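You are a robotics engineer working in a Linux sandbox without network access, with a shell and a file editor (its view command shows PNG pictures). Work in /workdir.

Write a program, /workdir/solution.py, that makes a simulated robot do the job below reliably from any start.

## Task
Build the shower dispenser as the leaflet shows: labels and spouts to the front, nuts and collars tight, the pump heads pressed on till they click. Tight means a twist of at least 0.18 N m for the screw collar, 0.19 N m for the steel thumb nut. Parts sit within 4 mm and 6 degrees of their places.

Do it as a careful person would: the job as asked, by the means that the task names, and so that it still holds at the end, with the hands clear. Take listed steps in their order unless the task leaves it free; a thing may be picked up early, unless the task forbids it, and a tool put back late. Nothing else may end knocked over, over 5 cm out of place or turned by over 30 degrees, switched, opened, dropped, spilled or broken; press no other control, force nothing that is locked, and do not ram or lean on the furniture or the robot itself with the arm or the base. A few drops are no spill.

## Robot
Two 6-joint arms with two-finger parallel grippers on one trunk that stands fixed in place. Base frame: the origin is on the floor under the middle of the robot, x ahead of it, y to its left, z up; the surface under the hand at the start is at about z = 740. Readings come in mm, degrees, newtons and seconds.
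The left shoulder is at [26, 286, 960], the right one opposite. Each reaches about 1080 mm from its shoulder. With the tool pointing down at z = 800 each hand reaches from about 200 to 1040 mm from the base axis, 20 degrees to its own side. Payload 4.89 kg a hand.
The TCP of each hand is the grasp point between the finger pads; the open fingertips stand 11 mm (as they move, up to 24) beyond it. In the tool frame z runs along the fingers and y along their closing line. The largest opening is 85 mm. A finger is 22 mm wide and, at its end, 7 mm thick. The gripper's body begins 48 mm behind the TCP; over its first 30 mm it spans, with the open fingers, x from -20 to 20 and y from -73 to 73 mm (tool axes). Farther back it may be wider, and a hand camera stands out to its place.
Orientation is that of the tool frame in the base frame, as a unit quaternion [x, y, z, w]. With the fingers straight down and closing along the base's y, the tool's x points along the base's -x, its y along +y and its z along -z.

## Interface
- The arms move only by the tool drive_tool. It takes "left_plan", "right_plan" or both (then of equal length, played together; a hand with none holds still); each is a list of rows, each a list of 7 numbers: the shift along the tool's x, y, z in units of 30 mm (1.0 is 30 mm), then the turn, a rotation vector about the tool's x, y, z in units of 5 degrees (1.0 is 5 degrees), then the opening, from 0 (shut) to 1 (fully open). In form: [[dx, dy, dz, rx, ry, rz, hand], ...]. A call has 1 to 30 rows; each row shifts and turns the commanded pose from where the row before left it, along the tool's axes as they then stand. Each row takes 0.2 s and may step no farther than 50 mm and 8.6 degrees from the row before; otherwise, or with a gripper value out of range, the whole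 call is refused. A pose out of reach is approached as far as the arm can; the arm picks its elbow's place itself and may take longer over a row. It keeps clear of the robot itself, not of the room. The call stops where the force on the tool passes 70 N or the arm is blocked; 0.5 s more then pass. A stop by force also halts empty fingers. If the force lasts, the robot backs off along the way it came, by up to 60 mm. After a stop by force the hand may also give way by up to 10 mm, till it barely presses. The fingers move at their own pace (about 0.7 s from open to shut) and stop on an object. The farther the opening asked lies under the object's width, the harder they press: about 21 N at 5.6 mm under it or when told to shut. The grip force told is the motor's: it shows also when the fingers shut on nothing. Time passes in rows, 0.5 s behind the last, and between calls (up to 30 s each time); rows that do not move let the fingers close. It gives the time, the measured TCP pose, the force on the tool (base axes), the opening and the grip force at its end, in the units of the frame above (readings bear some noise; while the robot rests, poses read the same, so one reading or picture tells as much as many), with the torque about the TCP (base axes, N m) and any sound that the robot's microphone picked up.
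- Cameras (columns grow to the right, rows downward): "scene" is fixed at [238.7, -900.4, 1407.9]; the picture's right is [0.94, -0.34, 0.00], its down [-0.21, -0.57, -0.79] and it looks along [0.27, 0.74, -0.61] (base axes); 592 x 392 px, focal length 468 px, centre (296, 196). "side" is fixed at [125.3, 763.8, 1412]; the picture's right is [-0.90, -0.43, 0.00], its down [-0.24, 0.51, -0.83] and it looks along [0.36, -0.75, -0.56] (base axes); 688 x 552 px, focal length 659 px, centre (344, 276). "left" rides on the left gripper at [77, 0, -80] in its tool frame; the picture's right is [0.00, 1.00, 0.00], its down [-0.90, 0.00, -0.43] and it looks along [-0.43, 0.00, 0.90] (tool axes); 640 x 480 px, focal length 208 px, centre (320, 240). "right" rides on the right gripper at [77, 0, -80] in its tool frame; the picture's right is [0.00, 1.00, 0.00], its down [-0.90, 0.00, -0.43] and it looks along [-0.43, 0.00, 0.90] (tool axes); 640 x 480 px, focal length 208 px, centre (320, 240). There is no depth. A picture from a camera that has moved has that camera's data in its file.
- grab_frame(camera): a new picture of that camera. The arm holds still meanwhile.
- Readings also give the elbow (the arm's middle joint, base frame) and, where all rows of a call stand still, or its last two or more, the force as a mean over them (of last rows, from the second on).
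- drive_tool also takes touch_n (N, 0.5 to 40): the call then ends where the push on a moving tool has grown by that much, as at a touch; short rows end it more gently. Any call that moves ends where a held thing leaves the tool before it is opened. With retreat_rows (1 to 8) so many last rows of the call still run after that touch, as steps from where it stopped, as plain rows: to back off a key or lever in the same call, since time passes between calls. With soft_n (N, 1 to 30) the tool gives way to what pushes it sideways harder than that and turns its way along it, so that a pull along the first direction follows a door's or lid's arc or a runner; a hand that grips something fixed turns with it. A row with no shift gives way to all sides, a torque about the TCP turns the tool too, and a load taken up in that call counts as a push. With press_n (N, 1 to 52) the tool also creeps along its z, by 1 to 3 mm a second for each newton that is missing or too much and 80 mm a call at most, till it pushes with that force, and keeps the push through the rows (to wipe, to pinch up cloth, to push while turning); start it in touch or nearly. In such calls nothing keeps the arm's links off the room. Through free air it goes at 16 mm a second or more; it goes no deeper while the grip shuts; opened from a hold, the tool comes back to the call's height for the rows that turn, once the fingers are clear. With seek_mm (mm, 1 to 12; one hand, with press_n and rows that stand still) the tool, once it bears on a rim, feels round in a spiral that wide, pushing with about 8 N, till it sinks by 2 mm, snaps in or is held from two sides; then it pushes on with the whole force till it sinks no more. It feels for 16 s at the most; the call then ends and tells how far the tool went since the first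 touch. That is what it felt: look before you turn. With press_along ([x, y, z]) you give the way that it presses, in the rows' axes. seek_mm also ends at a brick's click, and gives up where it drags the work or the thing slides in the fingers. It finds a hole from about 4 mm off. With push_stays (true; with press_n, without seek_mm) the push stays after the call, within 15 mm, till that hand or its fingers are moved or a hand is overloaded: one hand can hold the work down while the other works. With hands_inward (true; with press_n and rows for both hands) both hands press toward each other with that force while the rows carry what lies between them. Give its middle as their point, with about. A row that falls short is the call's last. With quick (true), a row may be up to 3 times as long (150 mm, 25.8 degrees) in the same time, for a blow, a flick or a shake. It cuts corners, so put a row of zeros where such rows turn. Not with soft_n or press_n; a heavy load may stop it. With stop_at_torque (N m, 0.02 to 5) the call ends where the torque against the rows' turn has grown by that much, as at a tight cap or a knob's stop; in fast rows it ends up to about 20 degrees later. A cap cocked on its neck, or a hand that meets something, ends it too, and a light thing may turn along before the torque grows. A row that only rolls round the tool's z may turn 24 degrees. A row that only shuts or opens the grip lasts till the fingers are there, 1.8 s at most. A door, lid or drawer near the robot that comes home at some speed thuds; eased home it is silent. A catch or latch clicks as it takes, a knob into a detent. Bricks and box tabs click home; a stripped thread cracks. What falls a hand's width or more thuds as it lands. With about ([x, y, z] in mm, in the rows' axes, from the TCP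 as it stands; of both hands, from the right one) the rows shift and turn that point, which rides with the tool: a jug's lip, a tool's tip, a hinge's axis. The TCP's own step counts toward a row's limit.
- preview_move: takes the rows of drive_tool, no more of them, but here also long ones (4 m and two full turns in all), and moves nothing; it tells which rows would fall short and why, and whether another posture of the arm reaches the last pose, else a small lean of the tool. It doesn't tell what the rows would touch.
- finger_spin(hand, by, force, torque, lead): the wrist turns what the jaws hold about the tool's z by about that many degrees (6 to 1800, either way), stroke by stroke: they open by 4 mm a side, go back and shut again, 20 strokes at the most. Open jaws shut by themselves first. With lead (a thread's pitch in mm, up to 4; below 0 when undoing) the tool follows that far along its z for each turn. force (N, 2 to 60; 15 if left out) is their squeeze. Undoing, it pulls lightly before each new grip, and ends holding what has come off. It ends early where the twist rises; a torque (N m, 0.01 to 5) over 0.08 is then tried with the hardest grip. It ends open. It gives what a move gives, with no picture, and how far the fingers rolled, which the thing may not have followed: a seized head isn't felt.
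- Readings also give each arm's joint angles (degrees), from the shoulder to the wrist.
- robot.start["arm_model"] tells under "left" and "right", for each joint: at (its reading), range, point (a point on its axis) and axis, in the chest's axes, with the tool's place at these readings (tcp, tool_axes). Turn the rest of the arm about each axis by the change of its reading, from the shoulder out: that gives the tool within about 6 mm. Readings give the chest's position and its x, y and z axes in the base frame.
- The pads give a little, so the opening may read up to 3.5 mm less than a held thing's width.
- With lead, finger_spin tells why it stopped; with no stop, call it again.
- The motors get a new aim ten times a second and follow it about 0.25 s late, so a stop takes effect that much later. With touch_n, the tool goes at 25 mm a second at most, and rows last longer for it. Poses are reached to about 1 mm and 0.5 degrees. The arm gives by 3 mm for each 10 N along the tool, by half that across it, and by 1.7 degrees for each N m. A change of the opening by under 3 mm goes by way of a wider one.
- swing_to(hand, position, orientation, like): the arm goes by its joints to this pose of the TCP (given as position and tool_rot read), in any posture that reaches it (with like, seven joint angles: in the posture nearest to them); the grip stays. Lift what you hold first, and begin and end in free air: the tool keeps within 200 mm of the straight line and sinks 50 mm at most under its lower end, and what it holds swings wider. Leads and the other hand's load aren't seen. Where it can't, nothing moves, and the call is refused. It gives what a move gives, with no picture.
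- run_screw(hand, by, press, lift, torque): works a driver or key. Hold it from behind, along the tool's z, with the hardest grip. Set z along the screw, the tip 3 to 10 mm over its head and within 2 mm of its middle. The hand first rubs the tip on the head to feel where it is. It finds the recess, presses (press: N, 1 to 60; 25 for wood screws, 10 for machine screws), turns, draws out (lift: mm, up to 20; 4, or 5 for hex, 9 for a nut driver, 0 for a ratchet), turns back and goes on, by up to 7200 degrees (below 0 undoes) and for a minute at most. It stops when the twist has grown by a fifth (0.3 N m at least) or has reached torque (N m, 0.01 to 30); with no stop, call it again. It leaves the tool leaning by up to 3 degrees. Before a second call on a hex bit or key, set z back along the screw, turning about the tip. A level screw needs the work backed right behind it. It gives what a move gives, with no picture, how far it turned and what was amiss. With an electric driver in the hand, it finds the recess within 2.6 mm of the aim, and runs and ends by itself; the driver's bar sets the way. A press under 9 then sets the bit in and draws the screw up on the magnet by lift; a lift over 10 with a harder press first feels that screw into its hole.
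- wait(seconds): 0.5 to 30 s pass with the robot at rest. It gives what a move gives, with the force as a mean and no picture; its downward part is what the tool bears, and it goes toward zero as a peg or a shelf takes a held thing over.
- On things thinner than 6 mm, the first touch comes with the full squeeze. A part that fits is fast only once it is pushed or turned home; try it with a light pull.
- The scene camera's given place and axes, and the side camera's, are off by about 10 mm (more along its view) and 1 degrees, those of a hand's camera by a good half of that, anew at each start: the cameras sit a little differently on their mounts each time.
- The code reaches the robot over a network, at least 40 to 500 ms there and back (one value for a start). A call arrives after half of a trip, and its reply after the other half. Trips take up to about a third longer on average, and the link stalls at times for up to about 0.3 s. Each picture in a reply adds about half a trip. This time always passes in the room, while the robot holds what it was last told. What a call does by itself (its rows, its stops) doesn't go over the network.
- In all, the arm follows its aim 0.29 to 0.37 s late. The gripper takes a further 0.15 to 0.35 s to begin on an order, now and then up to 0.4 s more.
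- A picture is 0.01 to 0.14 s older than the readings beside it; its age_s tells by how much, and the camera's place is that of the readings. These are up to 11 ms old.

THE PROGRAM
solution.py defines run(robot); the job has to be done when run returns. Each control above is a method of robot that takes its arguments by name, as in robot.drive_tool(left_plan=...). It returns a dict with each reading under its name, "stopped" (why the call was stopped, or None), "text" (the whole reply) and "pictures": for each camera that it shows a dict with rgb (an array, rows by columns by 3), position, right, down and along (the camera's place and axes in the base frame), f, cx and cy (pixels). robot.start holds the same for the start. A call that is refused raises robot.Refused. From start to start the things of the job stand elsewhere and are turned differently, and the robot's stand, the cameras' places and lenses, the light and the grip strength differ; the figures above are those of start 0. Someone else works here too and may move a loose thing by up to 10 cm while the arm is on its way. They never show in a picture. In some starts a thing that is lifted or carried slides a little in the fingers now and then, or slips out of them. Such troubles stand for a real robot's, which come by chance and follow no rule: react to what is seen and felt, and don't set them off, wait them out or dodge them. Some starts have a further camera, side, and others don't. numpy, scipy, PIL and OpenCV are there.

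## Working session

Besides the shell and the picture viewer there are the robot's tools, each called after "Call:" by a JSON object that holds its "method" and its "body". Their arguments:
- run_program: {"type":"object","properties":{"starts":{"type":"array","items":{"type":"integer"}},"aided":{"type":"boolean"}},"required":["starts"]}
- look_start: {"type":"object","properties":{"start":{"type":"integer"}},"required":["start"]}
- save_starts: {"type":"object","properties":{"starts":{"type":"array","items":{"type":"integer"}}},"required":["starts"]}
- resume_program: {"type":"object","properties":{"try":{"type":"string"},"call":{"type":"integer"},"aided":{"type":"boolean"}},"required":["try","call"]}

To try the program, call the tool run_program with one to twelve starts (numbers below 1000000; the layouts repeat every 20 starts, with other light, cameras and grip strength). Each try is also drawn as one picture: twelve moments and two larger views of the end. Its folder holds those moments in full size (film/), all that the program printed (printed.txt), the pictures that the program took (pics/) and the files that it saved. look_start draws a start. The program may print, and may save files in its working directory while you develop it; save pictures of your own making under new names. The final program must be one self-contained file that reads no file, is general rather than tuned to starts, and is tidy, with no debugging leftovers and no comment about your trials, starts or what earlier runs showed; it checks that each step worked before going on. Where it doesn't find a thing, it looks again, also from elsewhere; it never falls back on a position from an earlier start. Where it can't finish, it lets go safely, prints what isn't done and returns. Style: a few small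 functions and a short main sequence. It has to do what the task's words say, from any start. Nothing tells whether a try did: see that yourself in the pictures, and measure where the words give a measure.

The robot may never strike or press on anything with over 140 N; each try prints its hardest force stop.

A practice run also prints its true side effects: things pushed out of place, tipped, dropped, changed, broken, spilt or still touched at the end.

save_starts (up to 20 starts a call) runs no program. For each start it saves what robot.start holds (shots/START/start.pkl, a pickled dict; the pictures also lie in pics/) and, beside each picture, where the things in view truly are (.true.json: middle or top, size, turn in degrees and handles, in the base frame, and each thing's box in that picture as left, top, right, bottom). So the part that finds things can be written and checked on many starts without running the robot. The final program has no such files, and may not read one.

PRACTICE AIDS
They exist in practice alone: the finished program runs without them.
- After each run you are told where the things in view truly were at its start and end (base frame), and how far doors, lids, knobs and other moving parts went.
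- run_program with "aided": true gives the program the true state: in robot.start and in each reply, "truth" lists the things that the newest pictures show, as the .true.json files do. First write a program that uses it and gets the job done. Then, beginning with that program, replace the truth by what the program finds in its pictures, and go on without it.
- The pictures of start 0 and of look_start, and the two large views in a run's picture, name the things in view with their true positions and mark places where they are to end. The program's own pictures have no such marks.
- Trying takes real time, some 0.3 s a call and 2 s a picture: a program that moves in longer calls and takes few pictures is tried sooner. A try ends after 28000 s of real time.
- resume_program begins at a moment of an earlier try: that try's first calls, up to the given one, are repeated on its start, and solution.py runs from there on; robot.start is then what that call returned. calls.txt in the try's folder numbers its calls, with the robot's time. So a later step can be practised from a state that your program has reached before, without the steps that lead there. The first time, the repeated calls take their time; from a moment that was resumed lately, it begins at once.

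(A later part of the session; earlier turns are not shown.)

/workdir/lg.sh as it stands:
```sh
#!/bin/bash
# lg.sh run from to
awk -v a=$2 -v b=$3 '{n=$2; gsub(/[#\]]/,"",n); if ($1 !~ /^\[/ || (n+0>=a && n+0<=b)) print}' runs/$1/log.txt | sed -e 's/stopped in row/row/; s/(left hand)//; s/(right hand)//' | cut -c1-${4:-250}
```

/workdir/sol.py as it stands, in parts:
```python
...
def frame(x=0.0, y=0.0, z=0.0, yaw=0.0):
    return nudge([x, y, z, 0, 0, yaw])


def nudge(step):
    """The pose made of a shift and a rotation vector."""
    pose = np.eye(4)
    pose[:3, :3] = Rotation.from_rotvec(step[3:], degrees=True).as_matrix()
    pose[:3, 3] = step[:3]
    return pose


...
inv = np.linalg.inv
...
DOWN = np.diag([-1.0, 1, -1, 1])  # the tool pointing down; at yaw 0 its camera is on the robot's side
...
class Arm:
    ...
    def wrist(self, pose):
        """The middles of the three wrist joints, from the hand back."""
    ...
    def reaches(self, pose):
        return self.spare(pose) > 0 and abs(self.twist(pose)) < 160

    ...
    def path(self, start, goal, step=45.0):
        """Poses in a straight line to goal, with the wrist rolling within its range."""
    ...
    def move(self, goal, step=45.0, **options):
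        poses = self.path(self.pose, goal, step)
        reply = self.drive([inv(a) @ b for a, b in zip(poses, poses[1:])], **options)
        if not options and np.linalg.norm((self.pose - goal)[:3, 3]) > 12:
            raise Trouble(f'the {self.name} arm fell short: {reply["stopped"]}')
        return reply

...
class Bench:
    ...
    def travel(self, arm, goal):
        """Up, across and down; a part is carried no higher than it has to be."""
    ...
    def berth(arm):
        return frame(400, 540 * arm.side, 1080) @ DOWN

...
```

Call:
{"method": "run_program", "body": {"starts": [160,161,162,165,167,173], "aided": true}}

```text
start 160: the program ran to its end; ended at 1105 s after 414 calls; force stops 0; side effects: none; picture: runs/027_start160/film.png
truly, at the start (base frame, mm): dispenser bracket middle [574.0, -76.0, 799.0], turned -100.0 degrees; orange shampoo bottle middle [487.0, 412.0, 796.0], turned -27.0 degrees; pump middle [599.0, -340.0, 809.0], turned -90.0 degrees; cream conditioner bottle middle [715.0, 253.0, 796.0], turned 126.0 degrees; pump middle [599.0, -400.0, 809.0], turned -90.0 degrees; green body wash bottle middle [837.0, 77.0, 796.0], turned 8.0 degrees; pump middle [599.0, -460.0, 809.0], turned -90.0 degrees; lock bar middle [464.0, -100.0, 756.0], turned -90.0 degrees; screw collar middle [422.0, -319.0, 749.0], turned -62.0 degrees; pump head middle [427.0, 134.0, 750.0], turned -89.0 degrees; screw collar middle [544.0, -436.0, 749.0], turned -85.0 degrees; pump head middle [476.0, 184.0, 750.0], turned -110.0 degrees; screw collar middle [456.0, -501.0, 749.0], turned -122.0 degrees; pump head middle [497.0, 254.0, 750.0], turned -75.0 degrees; steel thumb nut middle [524.0, 130.0, 747.0], turned -73.0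 degrees; steel thumb nut middle [557.0, 234.0, 747.0], turned 7.0 degrees
truly, at the end (base frame, mm): dispenser bracket middle [574.0, -76.0, 799.0], turned -100.0 degrees; orange shampoo bottle middle [542.0, 440.0, 765.0], turned -63.0 degrees; pump middle [599.0, -340.0, 809.0], turned -90.0 degrees; cream conditioner bottle middle [715.0, 253.0, 796.0], turned 126.0 degrees; pump middle [599.0, -400.0, 809.0], turned -90.0 degrees; green body wash bottle middle [837.0, 77.0, 796.0], turned 8.0 degrees; pump middle [599.0, -460.0, 809.0], turned -90.0 degrees; lock bar middle [464.0, -100.0, 756.0], turned -90.0 degrees; screw collar middle [422.0, -319.0, 749.0], turned -62.0 degrees; pump head middle [427.0, 134.0, 750.0], turned -89.0 degrees; screw collar middle [544.0, -436.0, 749.0], turned -85.0 degrees; pump head middle [476.0, 184.0, 750.0], turned -110.0 degrees; screw collar middle [456.0, -501.0, 749.0], turned -122.0 degrees; pump head middle [497.0, 254.0, 750.0], turned -75.0 degrees; steel thumb nut middle [524.0, 130.0, 747.0], turned -73.0 degrees; steel thumb nut middle [557.0, 234.0, 747.0], turned 7.0 degrees
Trouble: the bottle was let fall.
Trouble: the left arm fell short: None.
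Trouble: the left arm fell short: None.
Trouble: the left arm fell short: None.
Trouble: the left arm fell short: None.
Trouble: the left arm fell short: None.
Trouble: the left arm fell short: None.
Trouble: the left arm fell short: None.
The dispenser is not finished: a bottle could not be fitted. Fitted so far: nothing.

start 161: the program ran to its end; ended at 941 s after 374 calls; force stops 0; side effects: none; picture: runs/027_start161/film.png
truly, at the start (base frame, mm): dispenser bracket middle [623.0, 47.0, 799.0], turned 104.0 degrees; orange shampoo bottle middle [663.0, 324.0, 796.0], turned -179.0 degrees; pump middle [649.0, -190.0, 809.0], turned -90.0 degrees; cream conditioner bottle middle [818.0, 514.0, 796.0], turned 170.0 degrees; pump middle [649.0, -250.0, 809.0], turned -90.0 degrees; green body wash bottle middle [705.0, 479.0, 796.0], turned 58.0 degrees; pump middle [649.0, -310.0, 809.0], turned -90.0 degrees; lock bar middle [514.0, 50.0, 756.0], turned -90.0 degrees; screw collar middle [459.0, -118.0, 749.0], turned -81.0 degrees; pump head middle [577.0, 330.0, 750.0], turned -129.0 degrees; screw collar middle [523.0, -254.0, 749.0], turned -96.0 degrees; pump head middle [511.0, 274.0, 750.0], turned -88.0 degrees; screw collar middle [507.0, -324.0, 749.0], turned -118.0 degrees; pump head middle [558.0, 494.0, 750.0], turned -100.0 degrees; steel thumb nut middle [584.0, 258.0, 747.0], turned -72.0 degrees; steel thumb nut middle [565.0, 419.0, 747.0], turned -113.0 degrees
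truly, at the end (base frame, mm): dispenser bracket middle [623.0, 47.0, 799.0], turned 104.0 degrees; orange shampoo bottle middle [644.0, -29.0, 804.0], turned 106.0 degrees; pump middle [649.0, -190.0, 809.0], turned -90.0 degrees; cream conditioner bottle middle [625.0, 48.0, 804.0], turned 104.0 degrees; pump middle [649.0, -250.0, 809.0], turned -90.0 degrees; green body wash bottle middle [605.0, 122.0, 804.0], turned 105.0 degrees; pump middle [649.0, -310.0, 809.0], turned -90.0 degrees; lock bar middle [514.0, 50.0, 756.0], turned -90.0 degrees; screw collar middle [459.0, -118.0, 749.0], turned -81.0 degrees; pump head middle [577.0, 330.0, 750.0], turned -129.0 degrees; screw collar middle [523.0, -254.0, 749.0], turned -96.0 degrees; pump head middle [511.0, 274.0, 750.0], turned -88.0 degrees; screw collar middle [507.0, -324.0, 749.0], turned -118.0 degrees; pump head middle [558.0, 494.0, 750.0], turned -100.0 degrees; steel thumb nut middle [584.0, 258.0, 747.0], turned -72.0 degrees; steel thumb nut middle [565.0, 419.0, 747.0], turned -113.0 degrees
Trouble: the bottle was let fall.
Trouble: the bottle was let fall.
Trouble: the bottle was let fall.
The dispenser is not finished: end of test. Fitted so far: bottle, bottle, bottle.

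start 162: the program ran to its end; ended at 1120 s after 409 calls; force stops 0; side effects: none; picture: runs/027_start162/film.png
truly, at the start (base frame, mm): dispenser bracket middle [616.0, -61.0, 799.0], turned -102.0 degrees; orange shampoo bottle middle [731.0, 53.0, 796.0], turned 32.0 degrees; pump middle [649.0, -290.0, 809.0], turned -90.0 degrees; cream conditioner bottle middle [688.0, 274.0, 796.0], turned -11.0 degrees; pump middle [649.0, -350.0, 809.0], turned -90.0 degrees; green body wash bottle middle [809.0, 287.0, 796.0], turned -121.0 degrees; pump middle [649.0, -410.0, 809.0], turned -90.0 degrees; lock bar middle [511.0, -49.0, 756.0], turned -89.0 degrees; screw collar middle [502.0, -262.0, 749.0], turned -101.0 degrees; pump head middle [484.0, 189.0, 750.0], turned -90.0 degrees; screw collar middle [556.0, -270.0, 749.0], turned -88.0 degrees; pump head middle [591.0, 283.0, 750.0], turned 49.0 degrees; screw collar middle [509.0, -412.0, 749.0], turned 12.0 degrees; pump head middle [513.0, 297.0, 750.0], turned 48.0 degrees; steel thumb nut middle [580.0, 227.0, 747.0], turned -99.0 degrees; steel thumb nut middle [664.0, 184.0, 747.0], turned -114.0 degrees
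truly, at the end (base frame, mm): dispenser bracket middle [616.0, -61.0, 799.0], turned -102.0 degrees; orange shampoo bottle middle [551.0, -147.0, 790.0], turned 88.0 degrees; pump middle [649.0, -290.0, 809.0], turned -90.0 degrees; cream conditioner bottle middle [688.0, 274.0, 796.0], turned -11.0 degrees; pump middle [649.0, -350.0, 809.0], turned -90.0 degrees; green body wash bottle middle [809.0, 287.0, 796.0], turned -121.0 degrees; pump middle [649.0, -410.0, 809.0], turned -90.0 degrees; lock bar middle [505.0, -46.0, 756.0], turned -93.0 degrees; screw collar middle [502.0, -262.0, 749.0], turned -101.0 degrees; pump head middle [484.0, 189.0, 750.0], turned -90.0 degrees; screw collar middle [556.0, -270.0, 749.0], turned -88.0 degrees; pump head middle [591.0, 283.0, 750.0], turned 49.0 degrees; screw collar middle [509.0, -412.0, 749.0], turned 12.0 degrees; pump head middle [513.0, 297.0, 750.0], turned 48.0 degrees; steel thumb nut middle [580.0, 227.0, 747.0], turned -99.0 degrees; steel thumb nut middle [664.0, 184.0, 747.0], turned -114.0 degrees
Trouble: the bottle was let fall.
Trouble: the right arm fell short: None.
Trouble: the right arm fell short: None.
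Trouble: the left arm fell short: None.
Trouble: the left arm fell short: None.
Trouble: the right arm fell short: None.
Trouble: the right arm fell short: None.
Trouble: the right arm fell short: None.
The dispenser is not finished: a bottle could not be fitted. Fitted so far: nothing.

start 165: the program ran to its end; ended at 1040 s after 446 calls; force stops 0; side effects: none; picture: runs/027_start165/film.png
truly, at the start (base frame, mm): dispenser bracket middle [631.0, 147.0, 799.0], turned 90.0 degrees; orange shampoo bottle middle [754.0, 522.0, 796.0], turned -159.0 degrees; pump middle [699.0, -140.0, 809.0], turned -90.0 degrees; cream conditioner bottle middle [737.0, 180.0, 796.0], turned 177.0 degrees; pump middle [699.0, -200.0, 809.0], turned -90.0 degrees; green body wash bottle middle [939.0, 285.0, 796.0], turned -1.0 degrees; pump middle [699.0, -260.0, 809.0], turned -90.0 degrees; lock bar middle [564.0, 100.0, 756.0], turned -90.0 degrees; screw collar middle [552.0, -114.0, 749.0], turned -3.0 degrees; pump head middle [628.0, 349.0, 750.0], turned -96.0 degrees; screw collar middle [633.0, -58.0, 749.0], turned -112.0 degrees; pump head middle [526.0, 295.0, 750.0], turned -58.0 degrees; screw collar middle [552.0, -326.0, 749.0], turned 78.0 degrees; pump head middle [671.0, 487.0, 750.0], turned -112.0 degrees; steel thumb nut middle [743.0, 348.0, 747.0], turned -33.0 degrees; steel thumb nut middle [681.0, 426.0, 747.0], turned -117.0 degrees
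truly, at the end (base frame, mm): dispenser bracket middle [665.0, 147.0, 799.0], turned 90.0 degrees; orange shampoo bottle middle [666.0, 68.0, 804.0], turned 90.0 degrees; pump middle [699.0, -140.0, 809.0], turned -90.0 degrees; cream conditioner bottle middle [666.0, 147.0, 804.0], turned 89.0 degrees; pump middle [699.0, -200.0, 809.0], turned -90.0 degrees; green body wash bottle middle [667.0, 225.0, 804.0], turned 89.0 degrees; pump middle [699.0, -260.0, 809.0], turned -90.0 degrees; lock bar middle [564.0, 100.0, 756.0], turned -90.0 degrees; screw collar middle [552.0, -114.0, 749.0], turned -3.0 degrees; pump head middle [628.0, 349.0, 750.0], turned -96.0 degrees; screw collar middle [633.0, -58.0, 749.0], turned -112.0 degrees; pump head middle [526.0, 295.0, 750.0], turned -58.0 degrees; screw collar middle [552.0, -326.0, 749.0], turned 78.0 degrees; pump head middle [671.0, 487.0, 750.0], turned -112.0 degrees; steel thumb nut middle [743.0, 348.0, 747.0], turned -33.0 degrees; steel thumb nut middle [681.0, 426.0, 747.0], turned -117.0 degrees
Trouble: the bottle was let fall.
Trouble: the bottle has left the fingers.
Trouble: the bottle was let fall.
Trouble: the bottle was let fall.
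The dispenser is not finished: end of test. Fitted so far: bottle, bottle, bottle.

start 167: the program ran to its end; ended at 1809 s after 538 calls; force stops 0; side effects: none; picture: runs/027_start167/film.png
truly, at the start (base frame, mm): dispenser bracket middle [632.0, 12.0, 799.0], turned -94.0 degrees; orange shampoo bottle middle [594.0, 547.0, 796.0], turned -34.0 degrees; pump middle [649.0, -190.0, 809.0], turned -90.0 degrees; cream conditioner bottle middle [665.0, 227.0, 796.0], turned -126.0 degrees; pump middle [649.0, -250.0, 809.0], turned -90.0 degrees; green body wash bottle middle [758.0, 183.0, 796.0], turned 146.0 degrees; pump middle [649.0, -310.0, 809.0], turned -90.0 degrees; lock bar middle [514.0, 50.0, 756.0], turned -90.0 degrees; screw collar middle [491.0, -182.0, 749.0], turned -89.0 degrees; pump head middle [481.0, 244.0, 750.0], turned -90.0 degrees; screw collar middle [544.0, -260.0, 749.0], turned -115.0 degrees; pump head middle [592.0, 319.0, 750.0], turned -69.0 degrees; screw collar middle [464.0, -351.0, 749.0], turned -79.0 degrees; pump head middle [479.0, 357.0, 750.0], turned -85.0 degrees; steel thumb nut middle [666.0, 311.0, 747.0], turned -67.0 degrees; steel thumb nut middle [683.0, 418.0, 747.0], turned -104.0 degrees
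truly, at the end (base frame, mm): dispenser bracket middle [632.0, 12.0, 799.0], turned -94.0 degrees; orange shampoo bottle middle [635.0, 90.0, 804.0], turned -95.0 degrees; pump middle [649.0, -190.0, 809.0], turned -90.0 degrees; cream conditioner bottle middle [630.0, 13.0, 804.0], turned -93.0 degrees; pump middle [649.0, -250.0, 809.0], turned -90.0 degrees; green body wash bottle middle [625.0, -66.0, 804.0], turned -93.0 degrees; pump middle [649.0, -310.0, 809.0], turned -90.0 degrees; lock bar middle [514.0, 50.0, 756.0], turned -90.0 degrees; screw collar middle [491.0, -182.0, 749.0], turned -89.0 degrees; pump head middle [481.0, 244.0, 750.0], turned -90.0 degrees; screw collar middle [544.0, -260.0, 749.0], turned -115.0 degrees; pump head middle [592.0, 319.0, 750.0], turned -69.0 degrees; screw collar middle [464.0, -351.0, 749.0], turned -79.0 degrees; pump head middle [479.0, 357.0, 750.0], turned -85.0 degrees; steel thumb nut middle [666.0, 311.0, 747.0], turned -67.0 degrees; steel thumb nut middle [683.0, 418.0, 747.0], turned -104.0 degrees
Trouble: the bottle was let fall.
Trouble: the bottle was let fall.
Trouble: the bottle was let fall.
The dispenser is not finished: end of test. Fitted so far: bottle, bottle, bottle.

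start 173: the program ran to its end; ended at 1577 s after 479 calls; force stops 0; side effects: sd cream was dropped, not set down; sd orange was dropped, not set down; sd green was dropped, not set down; picture: runs/027_start173/film.png
truly, at the start (base frame, mm): dispenser bracket middle [510.0, -34.0, 799.0], turned -83.0 degrees; orange shampoo bottle middle [387.0, 419.0, 796.0], turned -13.0 degrees; pump middle [549.0, -290.0, 809.0], turned -90.0 degrees; cream conditioner bottle middle [570.0, 411.0, 796.0], turned 165.0 degrees; pump middle [549.0, -350.0, 809.0], turned -90.0 degrees; green body wash bottle middle [621.0, 147.0, 796.0], turned 83.0 degrees; pump middle [549.0, -410.0, 809.0], turned -90.0 degrees; lock bar middle [414.0, -50.0, 756.0], turned -90.0 degrees; screw collar middle [431.0, -248.0, 749.0], turned -84.0 degrees; pump head middle [517.0, 249.0, 750.0], turned -106.0 degrees; screw collar middle [381.0, -339.0, 749.0], turned -117.0 degrees; pump head middle [378.0, 219.0, 750.0], turned -135.0 degrees; screw collar middle [447.0, -422.0, 749.0], turned -30.0 degrees; pump head middle [435.0, 325.0, 750.0], turned -49.0 degrees; steel thumb nut middle [466.0, 200.0, 747.0], turned 81.0 degrees; steel thumb nut middle [566.0, 324.0, 747.0], turned -116.0 degrees
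truly, at the end (base frame, mm): dispenser bracket middle [519.0, -34.0, 799.0], turned -83.0 degrees; orange shampoo bottle middle [507.0, 44.0, 804.0], turned -81.0 degrees; pump middle [549.0, -290.0, 809.0], turned -90.0 degrees; cream conditioner bottle middle [517.0, -34.0, 804.0], turned -82.0 degrees; pump middle [549.0, -350.0, 809.0], turned -90.0 degrees; green body wash bottle middle [527.0, -111.0, 804.0], turned -81.0 degrees; pump middle [549.0, -410.0, 809.0], turned -90.0 degrees; lock bar middle [414.0, -50.0, 756.0], turned -90.0 degrees; screw collar middle [431.0, -248.0, 749.0], turned -84.0 degrees; pump head middle [517.0, 249.0, 750.0], turned -106.0 degrees; screw collar middle [381.0, -339.0, 749.0], turned -117.0 degrees; pump head middle [378.0, 219.0, 750.0], turned -135.0 degrees; screw collar middle [447.0, -422.0, 749.0], turned -30.0 degrees; pump head middle [435.0, 325.0, 750.0], turned -49.0 degrees; steel thumb nut middle [466.0, 200.0, 747.0], turned 81.0 degrees; steel thumb nut middle [566.0, 324.0, 747.0], turned -116.0 degrees
Trouble: the bottle was let fall.
Trouble: the bottle was let fall.
Trouble: the bottle was let fall.
The dispenser is not finished: end of test. Fitted so far: bottle, bottle, bottle.
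```

```bash
cd /workdir; ./lg.sh 027_start160 60 125 230 | grep -v "touch_n"; echo; ./lg.sh 027_start162 55 135 230 | grep -v "touch_n"
```

```text
[143 #61] spot bottle r12 True sc 0.6 q 0.62 (487.0,411.9,740.0 y-119.1 t0.0) err[0.0, -0.1, 0.2] Tyaw -27.0 Ttilt 0
[143 #61] spot nut r12 True sc 0.43 q 0.78 (557.3,233.6,740.0 y-87.3 t0.0) err[0.3, -0.4, 0.0] Tyaw 7.0 Ttilt 0
[143 #61] spot head r12 True sc 0.57 q 0.91 (507.9,256.7,740.0 y-74.2 t0.0) err[-0.3, -0.5, -0.4] Tyaw -75.0 Ttilt 0
[146 #63] spot bottle r12 True sc 0.54 q 0.68 (486.9,411.9,740.0 y-117.9 t0.0) err[-0.1, -0.1, 0.2] Tyaw -27.0 Ttilt 0
[146 #63] print_on 0 0.000318198341897008
[150 #65] spot bottle r12 True sc 0.33 q 0.83 (486.5,411.7,740.0 y-117.6 t0.0) err[-0.5, -0.3, 0.2] Tyaw -27.0 Ttilt 0
[150 #65] print_on 270 0.00019340013998336942
[156 #67] spot bottle r12 True sc 0.58 q 0.75 (487.0,412.5,740.0 y-115.8 t0.0) err[-0.0, 0.5, 0.2] Tyaw -27.0 Ttilt 0
[156 #67] print_on 90 0.15384628719791987
[156 #67] grasp left (0.0,0.0,84.6 y-0.0 t180.0) w50 hand (487.0,412.5,824.6 y-25.8 t180.0) twist -43
[160 #69] spot bottle r12 True sc 0.59 q 0.72 (486.4,412.0,740.0 y-27.8 t0.0) err[-0.6, 0.0, 0.2] Tyaw -27.0 Ttilt 0
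[175 #78]     l  {} [515.4, 290.9, 966.1] F [0.6, -0.3, 0.0] w 75.1 heard: thud
[175 #78] DROP bottle (514.7,291.1,881.6 y-49.8 t0.0)
[175 #78] PRINT Trouble: the bottle was let fall.
[175 #78] recover 
[175 #78] find bottle
[184 #84] identify bottle 150 q 0.59 (508.9,417.1,766.9 y32.5 t91.5)  err[0.3, -0.7, 0.4] Tyaw -59.0 Ttilt 90
[227 #91] identify bottle 30 q 0.81 (508.0,420.3,765.8 y30.4 t90.7)  err[0.5, 0.8, 0.1] Tyaw -59.0 Ttilt 90
[260 #95] spot_assembly r8 True sc 0.72 q 0.81 (572.1,-75.6,740.0 y-99.8 t0.0) err[0.1, 0.1, -0.2] Tyaw -100.0 Ttilt 0
[266 #99] spot bottle r12 True sc 0.72 q 0.7 (507.0,421.2,765.8 y29.7 t90.7) err[-0.1, 1.1, 0.1] Tyaw -59.0 Ttilt 90
[266 #99] spot nut r12 True sc 0.45 q 0.73 (557.6,233.1,740.0 y-87.4 t0.0) err[0.6, -0.9, 0.0] Tyaw 7.0 Ttilt 0
[266 #99] spot head r12 True sc 0.67 q 0.9 (508.2,256.4,740.0 y-74.8 t0.0) err[-0.1, -0.6, -0.4] Tyaw -75.0 Ttilt 0
[266 #99] relay 
[266 #99] grasp left (-5.4,0.0,65.9 y0.0 t126.0) w50 hand (564.3,453.9,770.3 y29.7 t143.3) twist 7
[271 #101] spot bottle r12 True sc 0.67 q 0.76 (508.3,420.2,765.8 y30.4 t90.7) err[0.8, 0.7, 0.1] Tyaw -59.0 Ttilt 90
[284 #110] set_down (404.1,240.0,740.0 y-0.0 t0.0) hand (397.8,240.0,805.5 y-0.1 t126.1) twist 9
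[289 #112]     l  {} [419.1, 268.5, 855.2] F [0.1, 0.1, -0.5] w 50.4 left hand out of reach, approached as far as the arm can: row 15 (row 15: the arm would meet the robot's body; short by 16.0 mm and 6.0 degrees)
[289 #112] PRINT Trouble: the left arm fell short: None.
[289 #112] recover 
[289 #112] set_down (508.3,420.4,765.7 y30.8 t90.7) hand (564.7,454.0,771.2 y30.0 t143.1) twist 7
[294 #115] regard bottle slid 3.6 sc 0 q 0.70 w 50.1 in hand [-21.4, 0.6, -0.4] lean x-48.9 y1.0 turn -0.2 (509.4,419.9,814.9 y30.9 t95.3) err[-0.5, -0.3, -3.3] Tyaw -59.0 Ttilt 90
[301 #122] regard bottle slid 0.1 sc 0 q 0.64 w 50.1 in hand [-21.4, 0.6, -0.4] lean x-48.9 y1.0 turn -0.2 (508.3,419.9,790.6 y31.0 t91.1) err[-0.5, -0.1, -3.5] Tyaw -59.0 Ttilt 86
[305 #124] offer bottle rests 0.8 off 0.6

[128 #56] spot bottle r12 True sc 0.64 q 0.77 (730.7,53.2,740.0 y-57.7 t0.0) err[-0.3, 0.2, 0.2] Tyaw 32.0 Ttilt 0
[128 #56] spot nut r12 True sc 0.68 q 0.87 (664.1,183.8,740.0 y-90.5 t0.0) err[0.1, -0.2, 0.0] Tyaw -114.0 Ttilt 0
[129 #58] spot bottle r12 True sc 0.6 q 0.74 (731.2,52.8,740.0 y-57.5 t0.0) err[0.2, -0.2, 0.2] Tyaw 32.0 Ttilt 0
[129 #58] print_on 0 0.0004039585280986613
[133 #60] spot bottle r12 True sc 0.32 q 0.69 (731.1,53.1,740.0 y-57.0 t0.0) err[0.1, 0.1, 0.2] Tyaw 32.0 Ttilt 0
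[133 #60] print_on 90 0.1863031167945272
[133 #60] grasp left (0.0,0.0,84.6 y-0.0 t180.0) w50 hand (731.1,53.1,824.6 y33.0 t180.0) twist 52
[146 #66] spot bottle r12 True sc 0.61 q 0.77 (731.0,53.3,740.0 y32.9 t0.0) err[-0.0, 0.3, 0.2] Tyaw 32.0 Ttilt 0
[162 #75] DROP bottle (659.5,27.5,824.4 y-62.3 t0.5)
[162 #75] PRINT Trouble: the bottle was let fall.
[162 #75] recover 
[164 #77] find bottle
[174 #83] identify bottle 150 q 0.72 (716.1,-16.3,765.3 y-49.7 t90.2)  err[-0.5, -0.2, 0.1] Tyaw 40.0 Ttilt 90
[222 #92] identify bottle 30 q 0.79 (716.2,-15.9,765.2 y-49.7 t90.2)  err[-0.4, 0.2, 0.0] Tyaw 40.0 Ttilt 90
[253 #94] spot_assembly r8 True sc 0.76 q 0.81 (613.5,-61.3,740.0 y-101.6 t0.0) err[-0.6, -0.7, -0.2] Tyaw -102.0 Ttilt 0
[255 #96] spot bottle r12 True sc 0.76 q 0.97 (716.4,-15.5,765.2 y-49.9 t90.2) err[-0.4, 0.5, 0.0] Tyaw 40.0 Ttilt 90
[255 #96] relay 
[255 #96] grasp right (-15.1,0.0,50.9 y0.0 t126.0) w50 hand (749.4,-54.4,780.1 y-49.9 t143.8) twist -53
[262 #98] spot bottle r12 True sc 0.76 q 0.74 (716.8,-15.2,765.2 y-50.2 t90.2) err[-0.2, 0.6, 0.0] Tyaw 40.0 Ttilt 90
[272 #105] set_down (450.6,-330.0,740.0 y-0.0 t0.0) hand (435.1,-330.0,791.5 y-0.1 t126.0) twist 9
[279 #107]     r  {} [453.5, -314.0, 955.1] F [-1.0, -0.3, -0.7] w 50.1 right hand out of reach, approached as far as the arm can: row 17 (row 17: the arm would meet the robot's body; short by 23.0 mm and 6.0 degrees)
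[279 #107] PRINT Trouble: the right arm fell short: None.
[279 #107] recover 
[279 #107] set_down (716.0,-15.5,765.4 y-50.0 t90.2) hand (749.2,-54.9,780.7 y-50.2 t143.8) twist -53
[285 #110] regard bottle slid 0.9 sc 0 q 0.43 w 50.1 in hand [-35.9, 0.7, -6.7] lean x-46.3 y0.9 turn -0.6 (715.7,-16.5,814.2 y-49.3 t90.1) err[4.4, -5.1, 3.1] Tyaw 40.0 Ttilt 92
[293 #118] regard bottle slid 9.9 sc 0 q 0.93 w 50.1 in hand [-33.3, 0.1, 2.6] lean x-49.2 y0.4 turn -0.2 (711.4,-10.3,791.0 y-50.3 t95.3) err[-0.9, 0.6, -0.3] Tyaw 39.0 Ttilt 92
[295 #121] regard bottle slid 0.2 sc 0 q 0.87 w 50.1 in hand [-33.3, 0.1, 2.6] lean x-49.2 y0.3 turn -0.2 (715.8,-15.7,789.5 y-49.9 t90.1) err[-1.0, 0.3, -0.5] Tyaw 40.0 Ttilt 87
[299 #123] offer bottle rests 2.2 off 0.4
[306 #127] find bottle
[315 #133] identify bottle 150 q 0.79 (716.9,-16.0,764.6 y-50.3 t89.8)  err[-0.2, -0.3, -0.2] Tyaw 40.0 Ttilt 90
```

```bash
cd /workdir && ./lg.sh 027_start173 60 480 200 | grep -v "touch_n\|print_on\|spot \(head\|nut\|collar\|pump\)" | cut -c1-190 | head -120
```

```text
[154 #60] spot_assembly r8 True sc 0.74 q 0.84 (516.9,-33.7,740.0 y-82.6 t0.0) err[-0.1, 0.6, -0.2] Tyaw -83.0 Ttilt 0
[154 #60] install ==== bottle orange (387.2,419.5,740.0 y-103.7 t0.0) -> (-78.0, 8) (506.8,43.7,748.0 y-82.6 t0.0)
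[166 #65] spot_assembly r8 True sc 0.75 q 0.82 (516.9,-33.5,740.0 y-82.6 t0.0) err[-0.1, 0.7, -0.2] Tyaw -83.0 Ttilt 0
[172 #68] spot bottle r12 True sc 0.6 q 0.63 (387.5,418.8,740.0 y-106.4 t0.0) err[0.5, -0.2, 0.2] Tyaw -13.0 Ttilt 0
[175 #70] spot bottle r12 True sc 0.56 q 0.73 (387.1,419.4,740.0 y-102.6 t0.0) err[0.1, 0.4, 0.2] Tyaw -13.0 Ttilt 0
[175 #70] grasp left (0.0,0.0,84.6 y-0.0 t180.0) w50 hand (387.1,419.4,824.6 y-12.6 t180.0) twist -37
[179 #72] spot bottle r12 True sc 0.63 q 0.67 (386.8,419.4,740.0 y-13.8 t0.0) err[-0.2, 0.4, 0.2] Tyaw -13.0 Ttilt 0
[196 #81]     l  {} [412.9, 337.4, 969.3] F [0.4, 0.5, 0.3] w 75.6 heard: thud
[196 #81] DROP bottle (413.4,337.3,883.9 y-30.3 t0.6)
[196 #81] PRINT Trouble: the bottle was let fall.
[196 #81] recover 
[196 #81] find bottle
[206 #87] identify bottle 150 q 0.75 (350.5,437.6,764.3 y109.7 t90.2)  err[-0.5, 0.5, -0.9] Tyaw 95.0 Ttilt 90
[251 #94] identify bottle 30 q 0.75 (350.8,437.1,764.3 y109.8 t90.8)  err[-0.2, 0.0, -1.4] Tyaw 95.0 Ttilt 90
[285 #98] spot_assembly r8 True sc 0.75 q 0.83 (517.0,-33.5,740.0 y-82.6 t0.0) err[-0.0, 0.7, -0.2] Tyaw -83.0 Ttilt 0
[290 #101] spot bottle r12 True sc 0.75 q 0.89 (351.2,436.8,764.3 y109.8 t90.8) err[0.2, -0.3, -1.4] Tyaw 95.0 Ttilt 90
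[290 #101] relay 
[290 #101] grasp left (-5.4,0.0,65.9 y0.0 t126.0) w50 hand (329.0,498.8,768.8 y109.8 t143.2) twist 35
[297 #103] spot bottle r12 True sc 0.63 q 0.73 (350.0,436.9,764.3 y109.6 t90.8) err[-0.8, -0.1, -1.4] Tyaw 95.0 Ttilt 90
[309 #110] set_down (623.9,0.0,740.0 y-120.0 t0.0) hand (626.0,3.5,806.8 y-120.2 t125.9) twist -123
[323 #115] regard bottle slid 1.1 sc 0 q 0.78 w 49.8 in hand [-16.8, 0.7, -6.2] lean x-46.4 y0.1 turn -0.2 (624.9,-0.4,787.4 y-119.9 t0.0) err[-1.0, -2.5, -0.3] Tyaw 59.0 Ttilt 1
[329 #120] regard bottle slid 0.1 sc 0 q 0.72 w 49.8 in hand [-16.8, 0.7, -6.2] lean x-46.4 y0.1 turn -0.2 (623.7,0.2,764.6 y-119.9 t0.0) err[-0.3, -1.8, -0.1] Tyaw 59.0 Ttilt 1
[333 #122] offer bottle rests -0.2 off 1.0
[344 #126] spot_assembly r8 True sc 0.76 q 0.79 (516.9,-33.7,740.0 y-82.6 t0.0) err[-0.1, 0.6, -0.2] Tyaw -83.0 Ttilt 0
[346 #128] spot bottle r12 True sc 0.71 q 0.84 (625.0,0.7,740.0 y-120.1 t0.0) err[-0.0, -0.3, -0.8] Tyaw 60.0 Ttilt 0
[346 #128] spot bottle r12 True sc 0.59 q 0.6 (620.7,146.6,740.0 y-98.9 t0.0) err[-0.3, -0.4, 0.2] Tyaw 83.0 Ttilt 0
[349 #130] spot bottle r12 True sc 0.62 q 0.7 (624.6,1.1,740.0 y-121.8 t0.0) err[-0.4, 0.1, -0.8] Tyaw 60.0 Ttilt 0
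[353 #132] spot bottle r12 True sc 0.45 q 0.69 (624.4,0.4,740.0 y-122.5 t0.0) err[-0.6, -0.6, -0.8] Tyaw 60.0 Ttilt 0
[359 #134] spot bottle r12 True sc 0.59 q 0.71 (624.4,1.2,740.0 y-119.1 t0.0) err[-0.6, 0.2, -0.8] Tyaw 60.0 Ttilt 0
[363 #136] spot bottle r12 True sc 0.37 q 0.64 (624.3,1.3,740.0 y-123.3 t0.0) err[-0.7, 0.3, -0.8] Tyaw 60.0 Ttilt 0
[363 #136] grasp left (0.0,0.0,84.6 y-0.0 t180.0) w50 hand (624.3,1.3,824.6 y56.7 t180.0) twist 82
[366 #138] spot bottle r12 True sc 0.68 q 0.68 (624.6,1.0,740.0 y61.6 t0.0) err[-0.4, 0.0, -0.8] Tyaw 60.0 Ttilt 0
[388 #150] regard bottle slid 1.7 sc 0 q 0.62 w 50.8 in hand [0.3, 0.0, 0.4] lean x0.2 y0.1 turn 3.4 (509.3,43.0,796.6 y-85.8 t0.4) err[-0.1, -0.2, -0.1] Tyaw -84.0 Ttilt 0
[397 #158] regard bottle slid 0.0 sc 0 q 0.64 w 50.8 in hand [0.3, 0.0, 0.4] lean x0.2 y0.1 turn 3.5 (506.9,43.5,772.4 y-82.5 t0.2) err[-0.1, -0.4, -0.3] Tyaw -81.0 Ttilt 0
[401 #160] offer bottle rests -0.2 off 0.2
[407 #164] spot_assembly r8 True sc 0.74 q 0.65 (516.6,-33.8,740.0 y-82.6 t0.0) err[-0.4, 0.5, -0.2] Tyaw -83.0 Ttilt 0
[407 #164] confirm bottle True sc 0.61 q 0.54 err[-0.4, -0.4, 0.2] Tyaw -81.0 Ttilt 0 yaw -82.6
[407 #164] install ==== bottle cream (570.4,411.8,740.0 y-105.2 t0.0) -> (0.0, 8) (516.6,-33.8,748.0 y-82.6 t0.0)
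[410 #166] spot_assembly r8 True sc 0.78 q 0.7 (517.0,-33.5,740.0 y-82.5 t0.0) err[-0.0, 0.8, -0.2] Tyaw -83.0 Ttilt 0
[416 #169] spot bottle r12 True sc 0.68 q 0.65 (569.9,411.4,740.0 y-105.9 t0.0) err[-0.1, 0.4, 0.2] Tyaw 165.0 Ttilt 0
[419 #171] spot bottle r12 True sc 0.63 q 0.72 (570.1,411.6,740.0 y-106.2 t0.0) err[0.1, 0.6, 0.2] Tyaw 165.0 Ttilt 0
[423 #173] spot bottle r12 True sc 0.53 q 0.64 (570.5,411.6,740.0 y-105.1 t0.0) err[0.5, 0.6, 0.2] Tyaw 165.0 Ttilt 0
[423 #173] grasp left (0.0,0.0,84.6 y-0.0 t180.0) w50 hand (570.5,411.6,824.6 y164.9 t180.0) twist 151
[433 #176] spot bottle r12 True sc 0.64 q 0.68 (570.2,411.5,740.0 y164.2 t0.0) err[0.2, 0.5, 0.2] Tyaw 165.0 Ttilt 0
[452 #185]     l  {} [541.2, 168.7, 967.6] F [-0.8, -0.4, -0.9] w 75.4 heard: thud
[452 #185] DROP bottle (541.2,168.9,882.6 y28.9 t0.7)
[452 #185] PRINT Trouble: the bottle was let fall.
[452 #185] recover 
[452 #185] find bottle
[465 #191] identify bottle 150 q 0.72 (545.3,199.3,739.8 y-48.6 t0.6)  err[-0.1, -0.3, 0.0] Tyaw 41.0 Ttilt 0
[508 #197] identify bottle 30 q 0.68 (545.3,200.0,739.9 y-48.8 t0.3)  err[0.0, -0.1, 0.2] Tyaw 41.0 Ttilt 0
[536 #200] spot_assembly r8 True sc 0.77 q 0.68 (517.0,-33.4,740.0 y-82.5 t0.0) err[0.0, 0.9, -0.2] Tyaw -83.0 Ttilt 0
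[541 #203] spot bottle r12 True sc 0.76 q 0.69 (545.1,200.0,740.0 y-48.8 t0.0) err[0.1, 0.0, 0.2] Tyaw 41.0 Ttilt 0
[541 #203] spot bottle r12 True sc 0.52 q 0.58 (621.5,147.0,740.0 y-97.7 t0.0) err[0.5, 0.0, 0.2] Tyaw 83.0 Ttilt 0
[544 #205] spot bottle r12 True sc 0.65 q 0.73 (545.1,199.6,740.0 y-50.0 t0.0) err[0.1, -0.4, 0.2] Tyaw 41.0 Ttilt 0
[548 #207] spot bottle r12 True sc 0.55 q 0.75 (544.9,199.7,740.0 y-50.2 t0.0) err[-0.1, -0.3, 0.2] Tyaw 41.0 Ttilt 0
[555 #209] spot bottle r12 True sc 0.7 q 0.75 (545.2,200.1,740.0 y-50.0 t0.0) err[0.2, 0.1, 0.2] Tyaw 41.0 Ttilt 0
[559 #211] spot bottle r12 True sc 0.58 q 0.69 (544.7,199.9,740.0 y-49.4 t0.0) err[-0.3, -0.1, 0.2] Tyaw 41.0 Ttilt 0
[559 #211] grasp left (0.0,0.0,84.6 y-0.0 t180.0) w50 hand (544.7,199.9,824.6 y40.6 t180.0) twist 50
[563 #213] spot bottle r12 True sc 0.74 q 0.72 (545.2,199.8,740.0 y40.1 t0.0) err[0.2, -0.2, 0.2] Tyaw 41.0 Ttilt 0
[584 #224] regard bottle slid 0.1 sc 0 q 0.58 w 50.7 in hand [0.5, 0.1, 0.4] lean x-0.4 y-0.0 turn -0.3 (516.6,-35.1,798.0 y-82.5 t0.0) err[0.6, -0.1, -0.7] Tyaw -82.0 Ttilt 0
[593 #232] regard bottle slid 0.2 sc 0 q 0.55 w 50.7 in hand [0.5, 0.1, 0.5] lean x-0.4 y-0.0 turn -0.0 (517.2,-33.1,772.1 y-82.8 t0.0) err[0.2, -0.1, -0.6] Tyaw -82.0 Ttilt 0
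[597 #234] offer bottle rests -0.0 off 0.4
[603 #238] spot_assembly r8 True sc 0.73 q 0.66 (516.6,-33.4,740.0 y-82.7 t0.0) err[-0.4, 0.9, -0.2] Tyaw -83.0 Ttilt 0
[603 #238] confirm bottle True sc 0.73 q 0.63 err[-0.4, 0.6, 0.2] Tyaw -82.0 Ttilt 0 yaw -82.7
[603 #238] install ==== bottle green (621.5,147.0,740.0 y-97.7 t0.0) -> (78.0, 8) (526.6,-110.7,748.0 y-82.7 t0.0)
[606 #240] spot_assembly r8 True sc 0.76 q 0.65 (516.7,-33.6,740.0 y-82.6 t0.0) err[-0.4, 0.7, -0.2] Tyaw -83.0 Ttilt 0
[611 #243] spot bottle r12 True sc 0.63 q 0.71 (621.4,146.9,740.0 y-96.5 t0.0) err[0.4, -0.1, 0.2] Tyaw 83.0 Ttilt 0
[614 #245] spot bottle r12 True sc 0.58 q 0.7 (620.8,146.9,740.0 y-97.1 t0.0) err[-0.2, -0.1, 0.2] Tyaw 83.0 Ttilt 0
[619 #247] spot bottle r12 True sc 0.55 q 0.69 (620.9,146.5,740.0 y-97.9 t0.0) err[-0.1, -0.5, 0.2] Tyaw 83.0 Ttilt 0
[622 #249] spot bottle r12 True sc 0.45 q 0.73 (620.1,146.8,740.0 y-96.8 t0.0) err[-0.9, -0.2, 0.2] Tyaw 83.0 Ttilt 0
[622 #249] grasp left (0.0,0.0,84.6 y-0.0 t180.0) w50 hand (620.1,146.8,824.6 y83.2 t180.0) twist 97
[631 #252] spot bottle r12 True sc 0.63 q 0.63 (620.6,146.7,740.0 y83.7 t0.0) err[-0.4, -0.3, 0.2] Tyaw 83.0 Ttilt 0
[650 #262] DROP bottle (589.0,61.0,882.3 y28.8 t0.6)
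[650 #262] PRINT Trouble: the bottle was let fall.
[650 #262] recover 
[650 #262] find bottle
[662 #268] identify bottle 150 q 0.59 (602.2,78.8,739.7 y53.4 t1.4)  err[-0.1, -1.0, -0.1] Tyaw 54.0 Ttilt 0
[704 #274] identify bottle 30 q 0.62 (603.8,79.2,740.3 y-36.7 t0.9)  err[0.5, -1.0, 0.6] Tyaw 54.0 Ttilt 0
[751 #283] identify bottle 150 q 0.55 (605.3,81.3,740.7 y50.7 t0.8)  err[1.5, 0.2, 0.9] Tyaw 54.0 Ttilt 0
[800 #292] identify bottle 30 q 0.64 (604.9,80.2,740.4 y54.5 t0.9)  err[1.0, -0.5, 0.6] Tyaw 54.0 Ttilt 0
[840 #301] identify bottle 150 q 0.23 (676.3,21.4,790.2 y139.7 t71.8)  err[32.4, -25.3, 11.8] Tyaw 54.0 Ttilt 0
[885 #310] identify bottle 150 q 0.35 (614.9,120.1,787.6 y-172.1 t92.1)  err[-43.8, 31.4, -10.4] Tyaw 54.0 Ttilt 0
[930 #317] identify bottle 30 q 0.38 (541.5,127.5,773.4 y-35.2 t69.3)  err[-19.0, 15.4, -2.7] Tyaw 54.0 Ttilt 0
[972 #325] identify bottle 150 q 0.15 (655.6,159.2,802.4 y-122.4 t104.7)  err[22.9, 32.6, -7.8] Tyaw 54.0 Ttilt 0
[1015 #334] identify bottle 150 q 0.47 (334.0,-106.0,815.1 y-2.2 t108.9)  err[-129.8, -71.4, -7.1] Tyaw -82.0 Ttilt 0
[1056 #341] identify bottle 30 q 0.34 (366.1,-139.7,789.5 y4.2 t72.2)  err[-97.8, -98.7, 2.7] Tyaw -82.0 Ttilt 0
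[1099 #350] identify bottle 150 q 0.31 (657.1,-112.6,801.6 y-25.8 t95.8)  err[191.2, -101.4, -8.1] Tyaw -82.0 Ttilt 0
[1140 #358] identify bottle 30 q 0.33 (696.7,-85.9,740.0 y-24.2 t58.9)  err[218.1, -81.0, -35.0] Tyaw -82.0 Ttilt 0
[1180 #368] identify bottle 150 q 0.29 (532.0,644.4,794.6 y-179.8 t88.8)  err[-127.3, 563.3, -0.2] Tyaw 54.0 Ttilt 0
[1220 #375] identify bottle 30 q 0.31 (463.6,603.0,753.1 y91.0 t85.2)  err[-141.2, 578.0, -38.2] Tyaw 54.0 Ttilt 0
[1262 #383] identify bottle 150 q 0.37 (945.7,643.8,814.2 y176.7 t106.3)  err[288.8, 565.2, 2.4] Tyaw 54.0 Ttilt 0
[1303 #390] identify bottle 30 q 0.36 (824.2,682.7,787.0 y0.5 t86.6)  err[277.4, 601.1, -5.7] Tyaw 54.0 Ttilt 0
[1341 #400] identify bottle 150 q 0.34 (690.2,-389.5,769.8 y179.9 t93.2)  err[117.0, -355.4, -37.4] Tyaw -82.0 Ttilt 0
[1380 #407] identify bottle 30 q 0.25 (694.7,-424.9,765.7 y179.9 t96.8)  err[121.9, -390.9, -44.9] Tyaw -82.0 Ttilt 0
[1419 #415] identify bottle 150 q 0.47 (983.2,-398.0,773.1 y166.1 t101.1)  err[412.8, -350.1, -41.7] Tyaw -82.0 Ttilt 0
[1470 #429] identify bottle 30 q 0.32 (991.0,-385.4,743.7 y164.8 t95.0)  err[419.9, -336.7, -65.2] Tyaw -82.0 Ttilt 0
[1504 #437] spot_assembly r8 True sc 0.75 q 0.62 (517.0,-33.0,740.0 y-82.5 t0.0) err[-0.1, 1.2, -0.2] Tyaw -83.0 Ttilt 0
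[1507 #439] spot bottle r12 True sc 0.63 q 0.71 (603.4,80.4,740.0 y53.2 t0.0) err[0.4, -0.6, 0.2] Tyaw 54.0 Ttilt 0
[1509 #441] spot bottle r12 True sc 0.61 q 0.75 (603.4,81.0,740.0 y52.8 t0.0) err[0.4, 0.0, 0.2] Tyaw 54.0 Ttilt 0
[1514 #443] spot bottle r12 True sc 0.54 q 0.75 (603.5,80.5,740.0 y52.4 t0.0) err[0.5, -0.5, 0.2] Tyaw 54.0 Ttilt 0
[1520 #445] spot bottle r12 True sc 0.61 q 0.69 (603.2,80.5,740.0 y54.9 t0.0) err[0.2, -0.5, 0.2] Tyaw 54.0 Ttilt 0
[1523 #447] spot bottle r12 True sc 0.44 q 0.72 (603.0,81.2,740.0 y50.9 t0.0) err[-0.0, 0.2, 0.2] Tyaw 54.0 Ttilt 0
[1523 #447] grasp left (0.0,0.0,84.6 y-0.0 t180.0) w50 hand (603.0,81.2,824.6 y50.9 t180.0) twist 71
[1527 #449] spot bottle r12 True sc 0.63 q 0.71 (603.0,81.0,740.0 y56.5 t0.0) err[-0.0, 0.0, 0.2] Tyaw 54.0 Ttilt 0
[1550 #462] regard bottle slid 1.5 sc 0 q 0.57 w 50.5 in hand [-0.1, 0.1, 0.2] lean x-0.3 y0.1 turn 3.4 (527.9,-108.8,796.7 y-85.4 t0.5) err[0.0, 0.2, -0.1] Tyaw -84.0 Ttilt 0
[1559 #470] regard bottle slid 0.1 sc 0 q 0.52 w 50.5 in hand [-0.1, 0.1, 0.2] lean x-0.3 y0.1 turn 3.5 (527.3,-110.9,772.2 y-82.6 t0.1) err[0.2, 0.1, -0.6] Tyaw -81.0 Ttilt 0
[1563 #472] offer bottle rests -0.1 off 0.5
[1569 #476] spot_assembly r8 True sc 0.76 q 0.61 (516.8,-33.4,740.0 y-82.6 t0.0) err[-0.2, 0.8, -0.2] Tyaw -83.0 Ttilt 0
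[1569 #476] confirm bottle True sc 0.58 q 0.59 err[-0.1, 0.2, 0.2] Tyaw -81.0 Ttilt 0 yaw -82.6
[1569 #476] PRINT The dispenser is not finished: end of test. Fitted so far: bottle, bottle, bottle.
[1577 #479] cpu 683.931622759
```

```bash
cd /workdir && cat > x4.py <<'E'

def run(robot):
    import pickle
    bench = Bench(robot); rng = np.random.default_rng(1); out = []
    for arm in bench.arms: bench.travel(arm, bench.berth(arm))
    for arm in bench.arms:
        arm.move(frame(600, 250 * arm.side, 1000) @ DOWN)
        while sum(o[0] == arm.name for o in out) < 450:
            pose = frame(rng.uniform(280, 900), rng.uniform(-600, 600), rng.uniform(750, 1050), rng.uniform(-180, 180)) @ DOWN @ nudge([0, 0, 0, 0, rng.choice([0, 36, -36, 54, -54, 58]), 0])
            w = arm.wrist(pose)
            if not arm.reaches(pose) or (np.linalg.norm(w[2] - arm.hub) > 400 and w[1][0] > 300 and rng.random() < 0.8): continue
            poses = arm.path(arm.pose, pose, 60); poses = poses[::max(1, len(poses) // 14)][:-1] + poses[-1:]
            rows = [[*s[:3, 3] / 30, *Rotation.from_matrix(s[:3, :3]).as_rotvec(degrees=True) / 5, 1] for s in (inv(a) @ b for a, b in zip(poses, poses[1:]))]
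            try: text = robot.preview_move(**{arm.name + '_plan': np.array(rows).tolist()})['text']
            except robot.Refused as e: text = 'REF ' + str(e)
            out.append((arm.name, pose, poses, text))
        bench.travel(arm, bench.berth(arm))
    pickle.dump(out, open('prev.pkl', 'wb'))
E
cat sol.py x4.py > solution.py
```

```text
(no output)
```

Call:
{"method": "run_program", "body": {"starts": [0], "aided": true}}

```text
start 0: the program ran to its end; ended at 108 s after 911 calls; force stops 0; side effects: none; picture: runs/028_start0/film.png
truly, at the start (base frame, mm): dispenser bracket middle [574.0, -76.0, 799.0], turned -100.0 degrees; orange shampoo bottle middle [487.0, 412.0, 796.0], turned -27.0 degrees; pump middle [599.0, -340.0, 809.0], turned -90.0 degrees; cream conditioner bottle middle [715.0, 253.0, 796.0], turned 126.0 degrees; pump middle [599.0, -400.0, 809.0], turned -90.0 degrees; green body wash bottle middle [837.0, 77.0, 796.0], turned 8.0 degrees; pump middle [599.0, -460.0, 809.0], turned -90.0 degrees; lock bar middle [464.0, -100.0, 756.0], turned -90.0 degrees; screw collar middle [422.0, -319.0, 749.0], turned -62.0 degrees; pump head middle [427.0, 134.0, 750.0], turned -89.0 degrees; screw collar middle [544.0, -436.0, 749.0], turned -85.0 degrees; pump head middle [476.0, 184.0, 750.0], turned -110.0 degrees; screw collar middle [456.0, -501.0, 749.0], turned -122.0 degrees; pump head middle [497.0, 254.0, 750.0], turned -75.0 degrees; steel thumb nut middle [524.0, 130.0, 747.0], turned -73.0 degrees; steel thumb nut middle [557.0, 234.0, 747.0], turned 7.0 degrees
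truly, at the end (base frame, mm): dispenser bracket middle [574.0, -76.0, 799.0], turned -100.0 degrees; orange shampoo bottle middle [487.0, 412.0, 796.0], turned -27.0 degrees; pump middle [599.0, -340.0, 809.0], turned -90.0 degrees; cream conditioner bottle middle [715.0, 253.0, 796.0], turned 126.0 degrees; pump middle [599.0, -400.0, 809.0], turned -90.0 degrees; green body wash bottle middle [837.0, 77.0, 796.0], turned 8.0 degrees; pump middle [599.0, -460.0, 809.0], turned -90.0 degrees; lock bar middle [464.0, -100.0, 756.0], turned -90.0 degrees; screw collar middle [422.0, -319.0, 749.0], turned -62.0 degrees; pump head middle [427.0, 134.0, 750.0], turned -89.0 degrees; screw collar middle [544.0, -436.0, 749.0], turned -85.0 degrees; pump head middle [476.0, 184.0, 750.0], turned -110.0 degrees; screw collar middle [456.0, -501.0, 749.0], turned -122.0 degrees; pump head middle [497.0, 254.0, 750.0], turned -75.0 degrees; steel thumb nut middle [524.0, 130.0, 747.0], turned -73.0 degrees; steel thumb nut middle [557.0, 234.0, 747.0], turned 7.0 degrees
```

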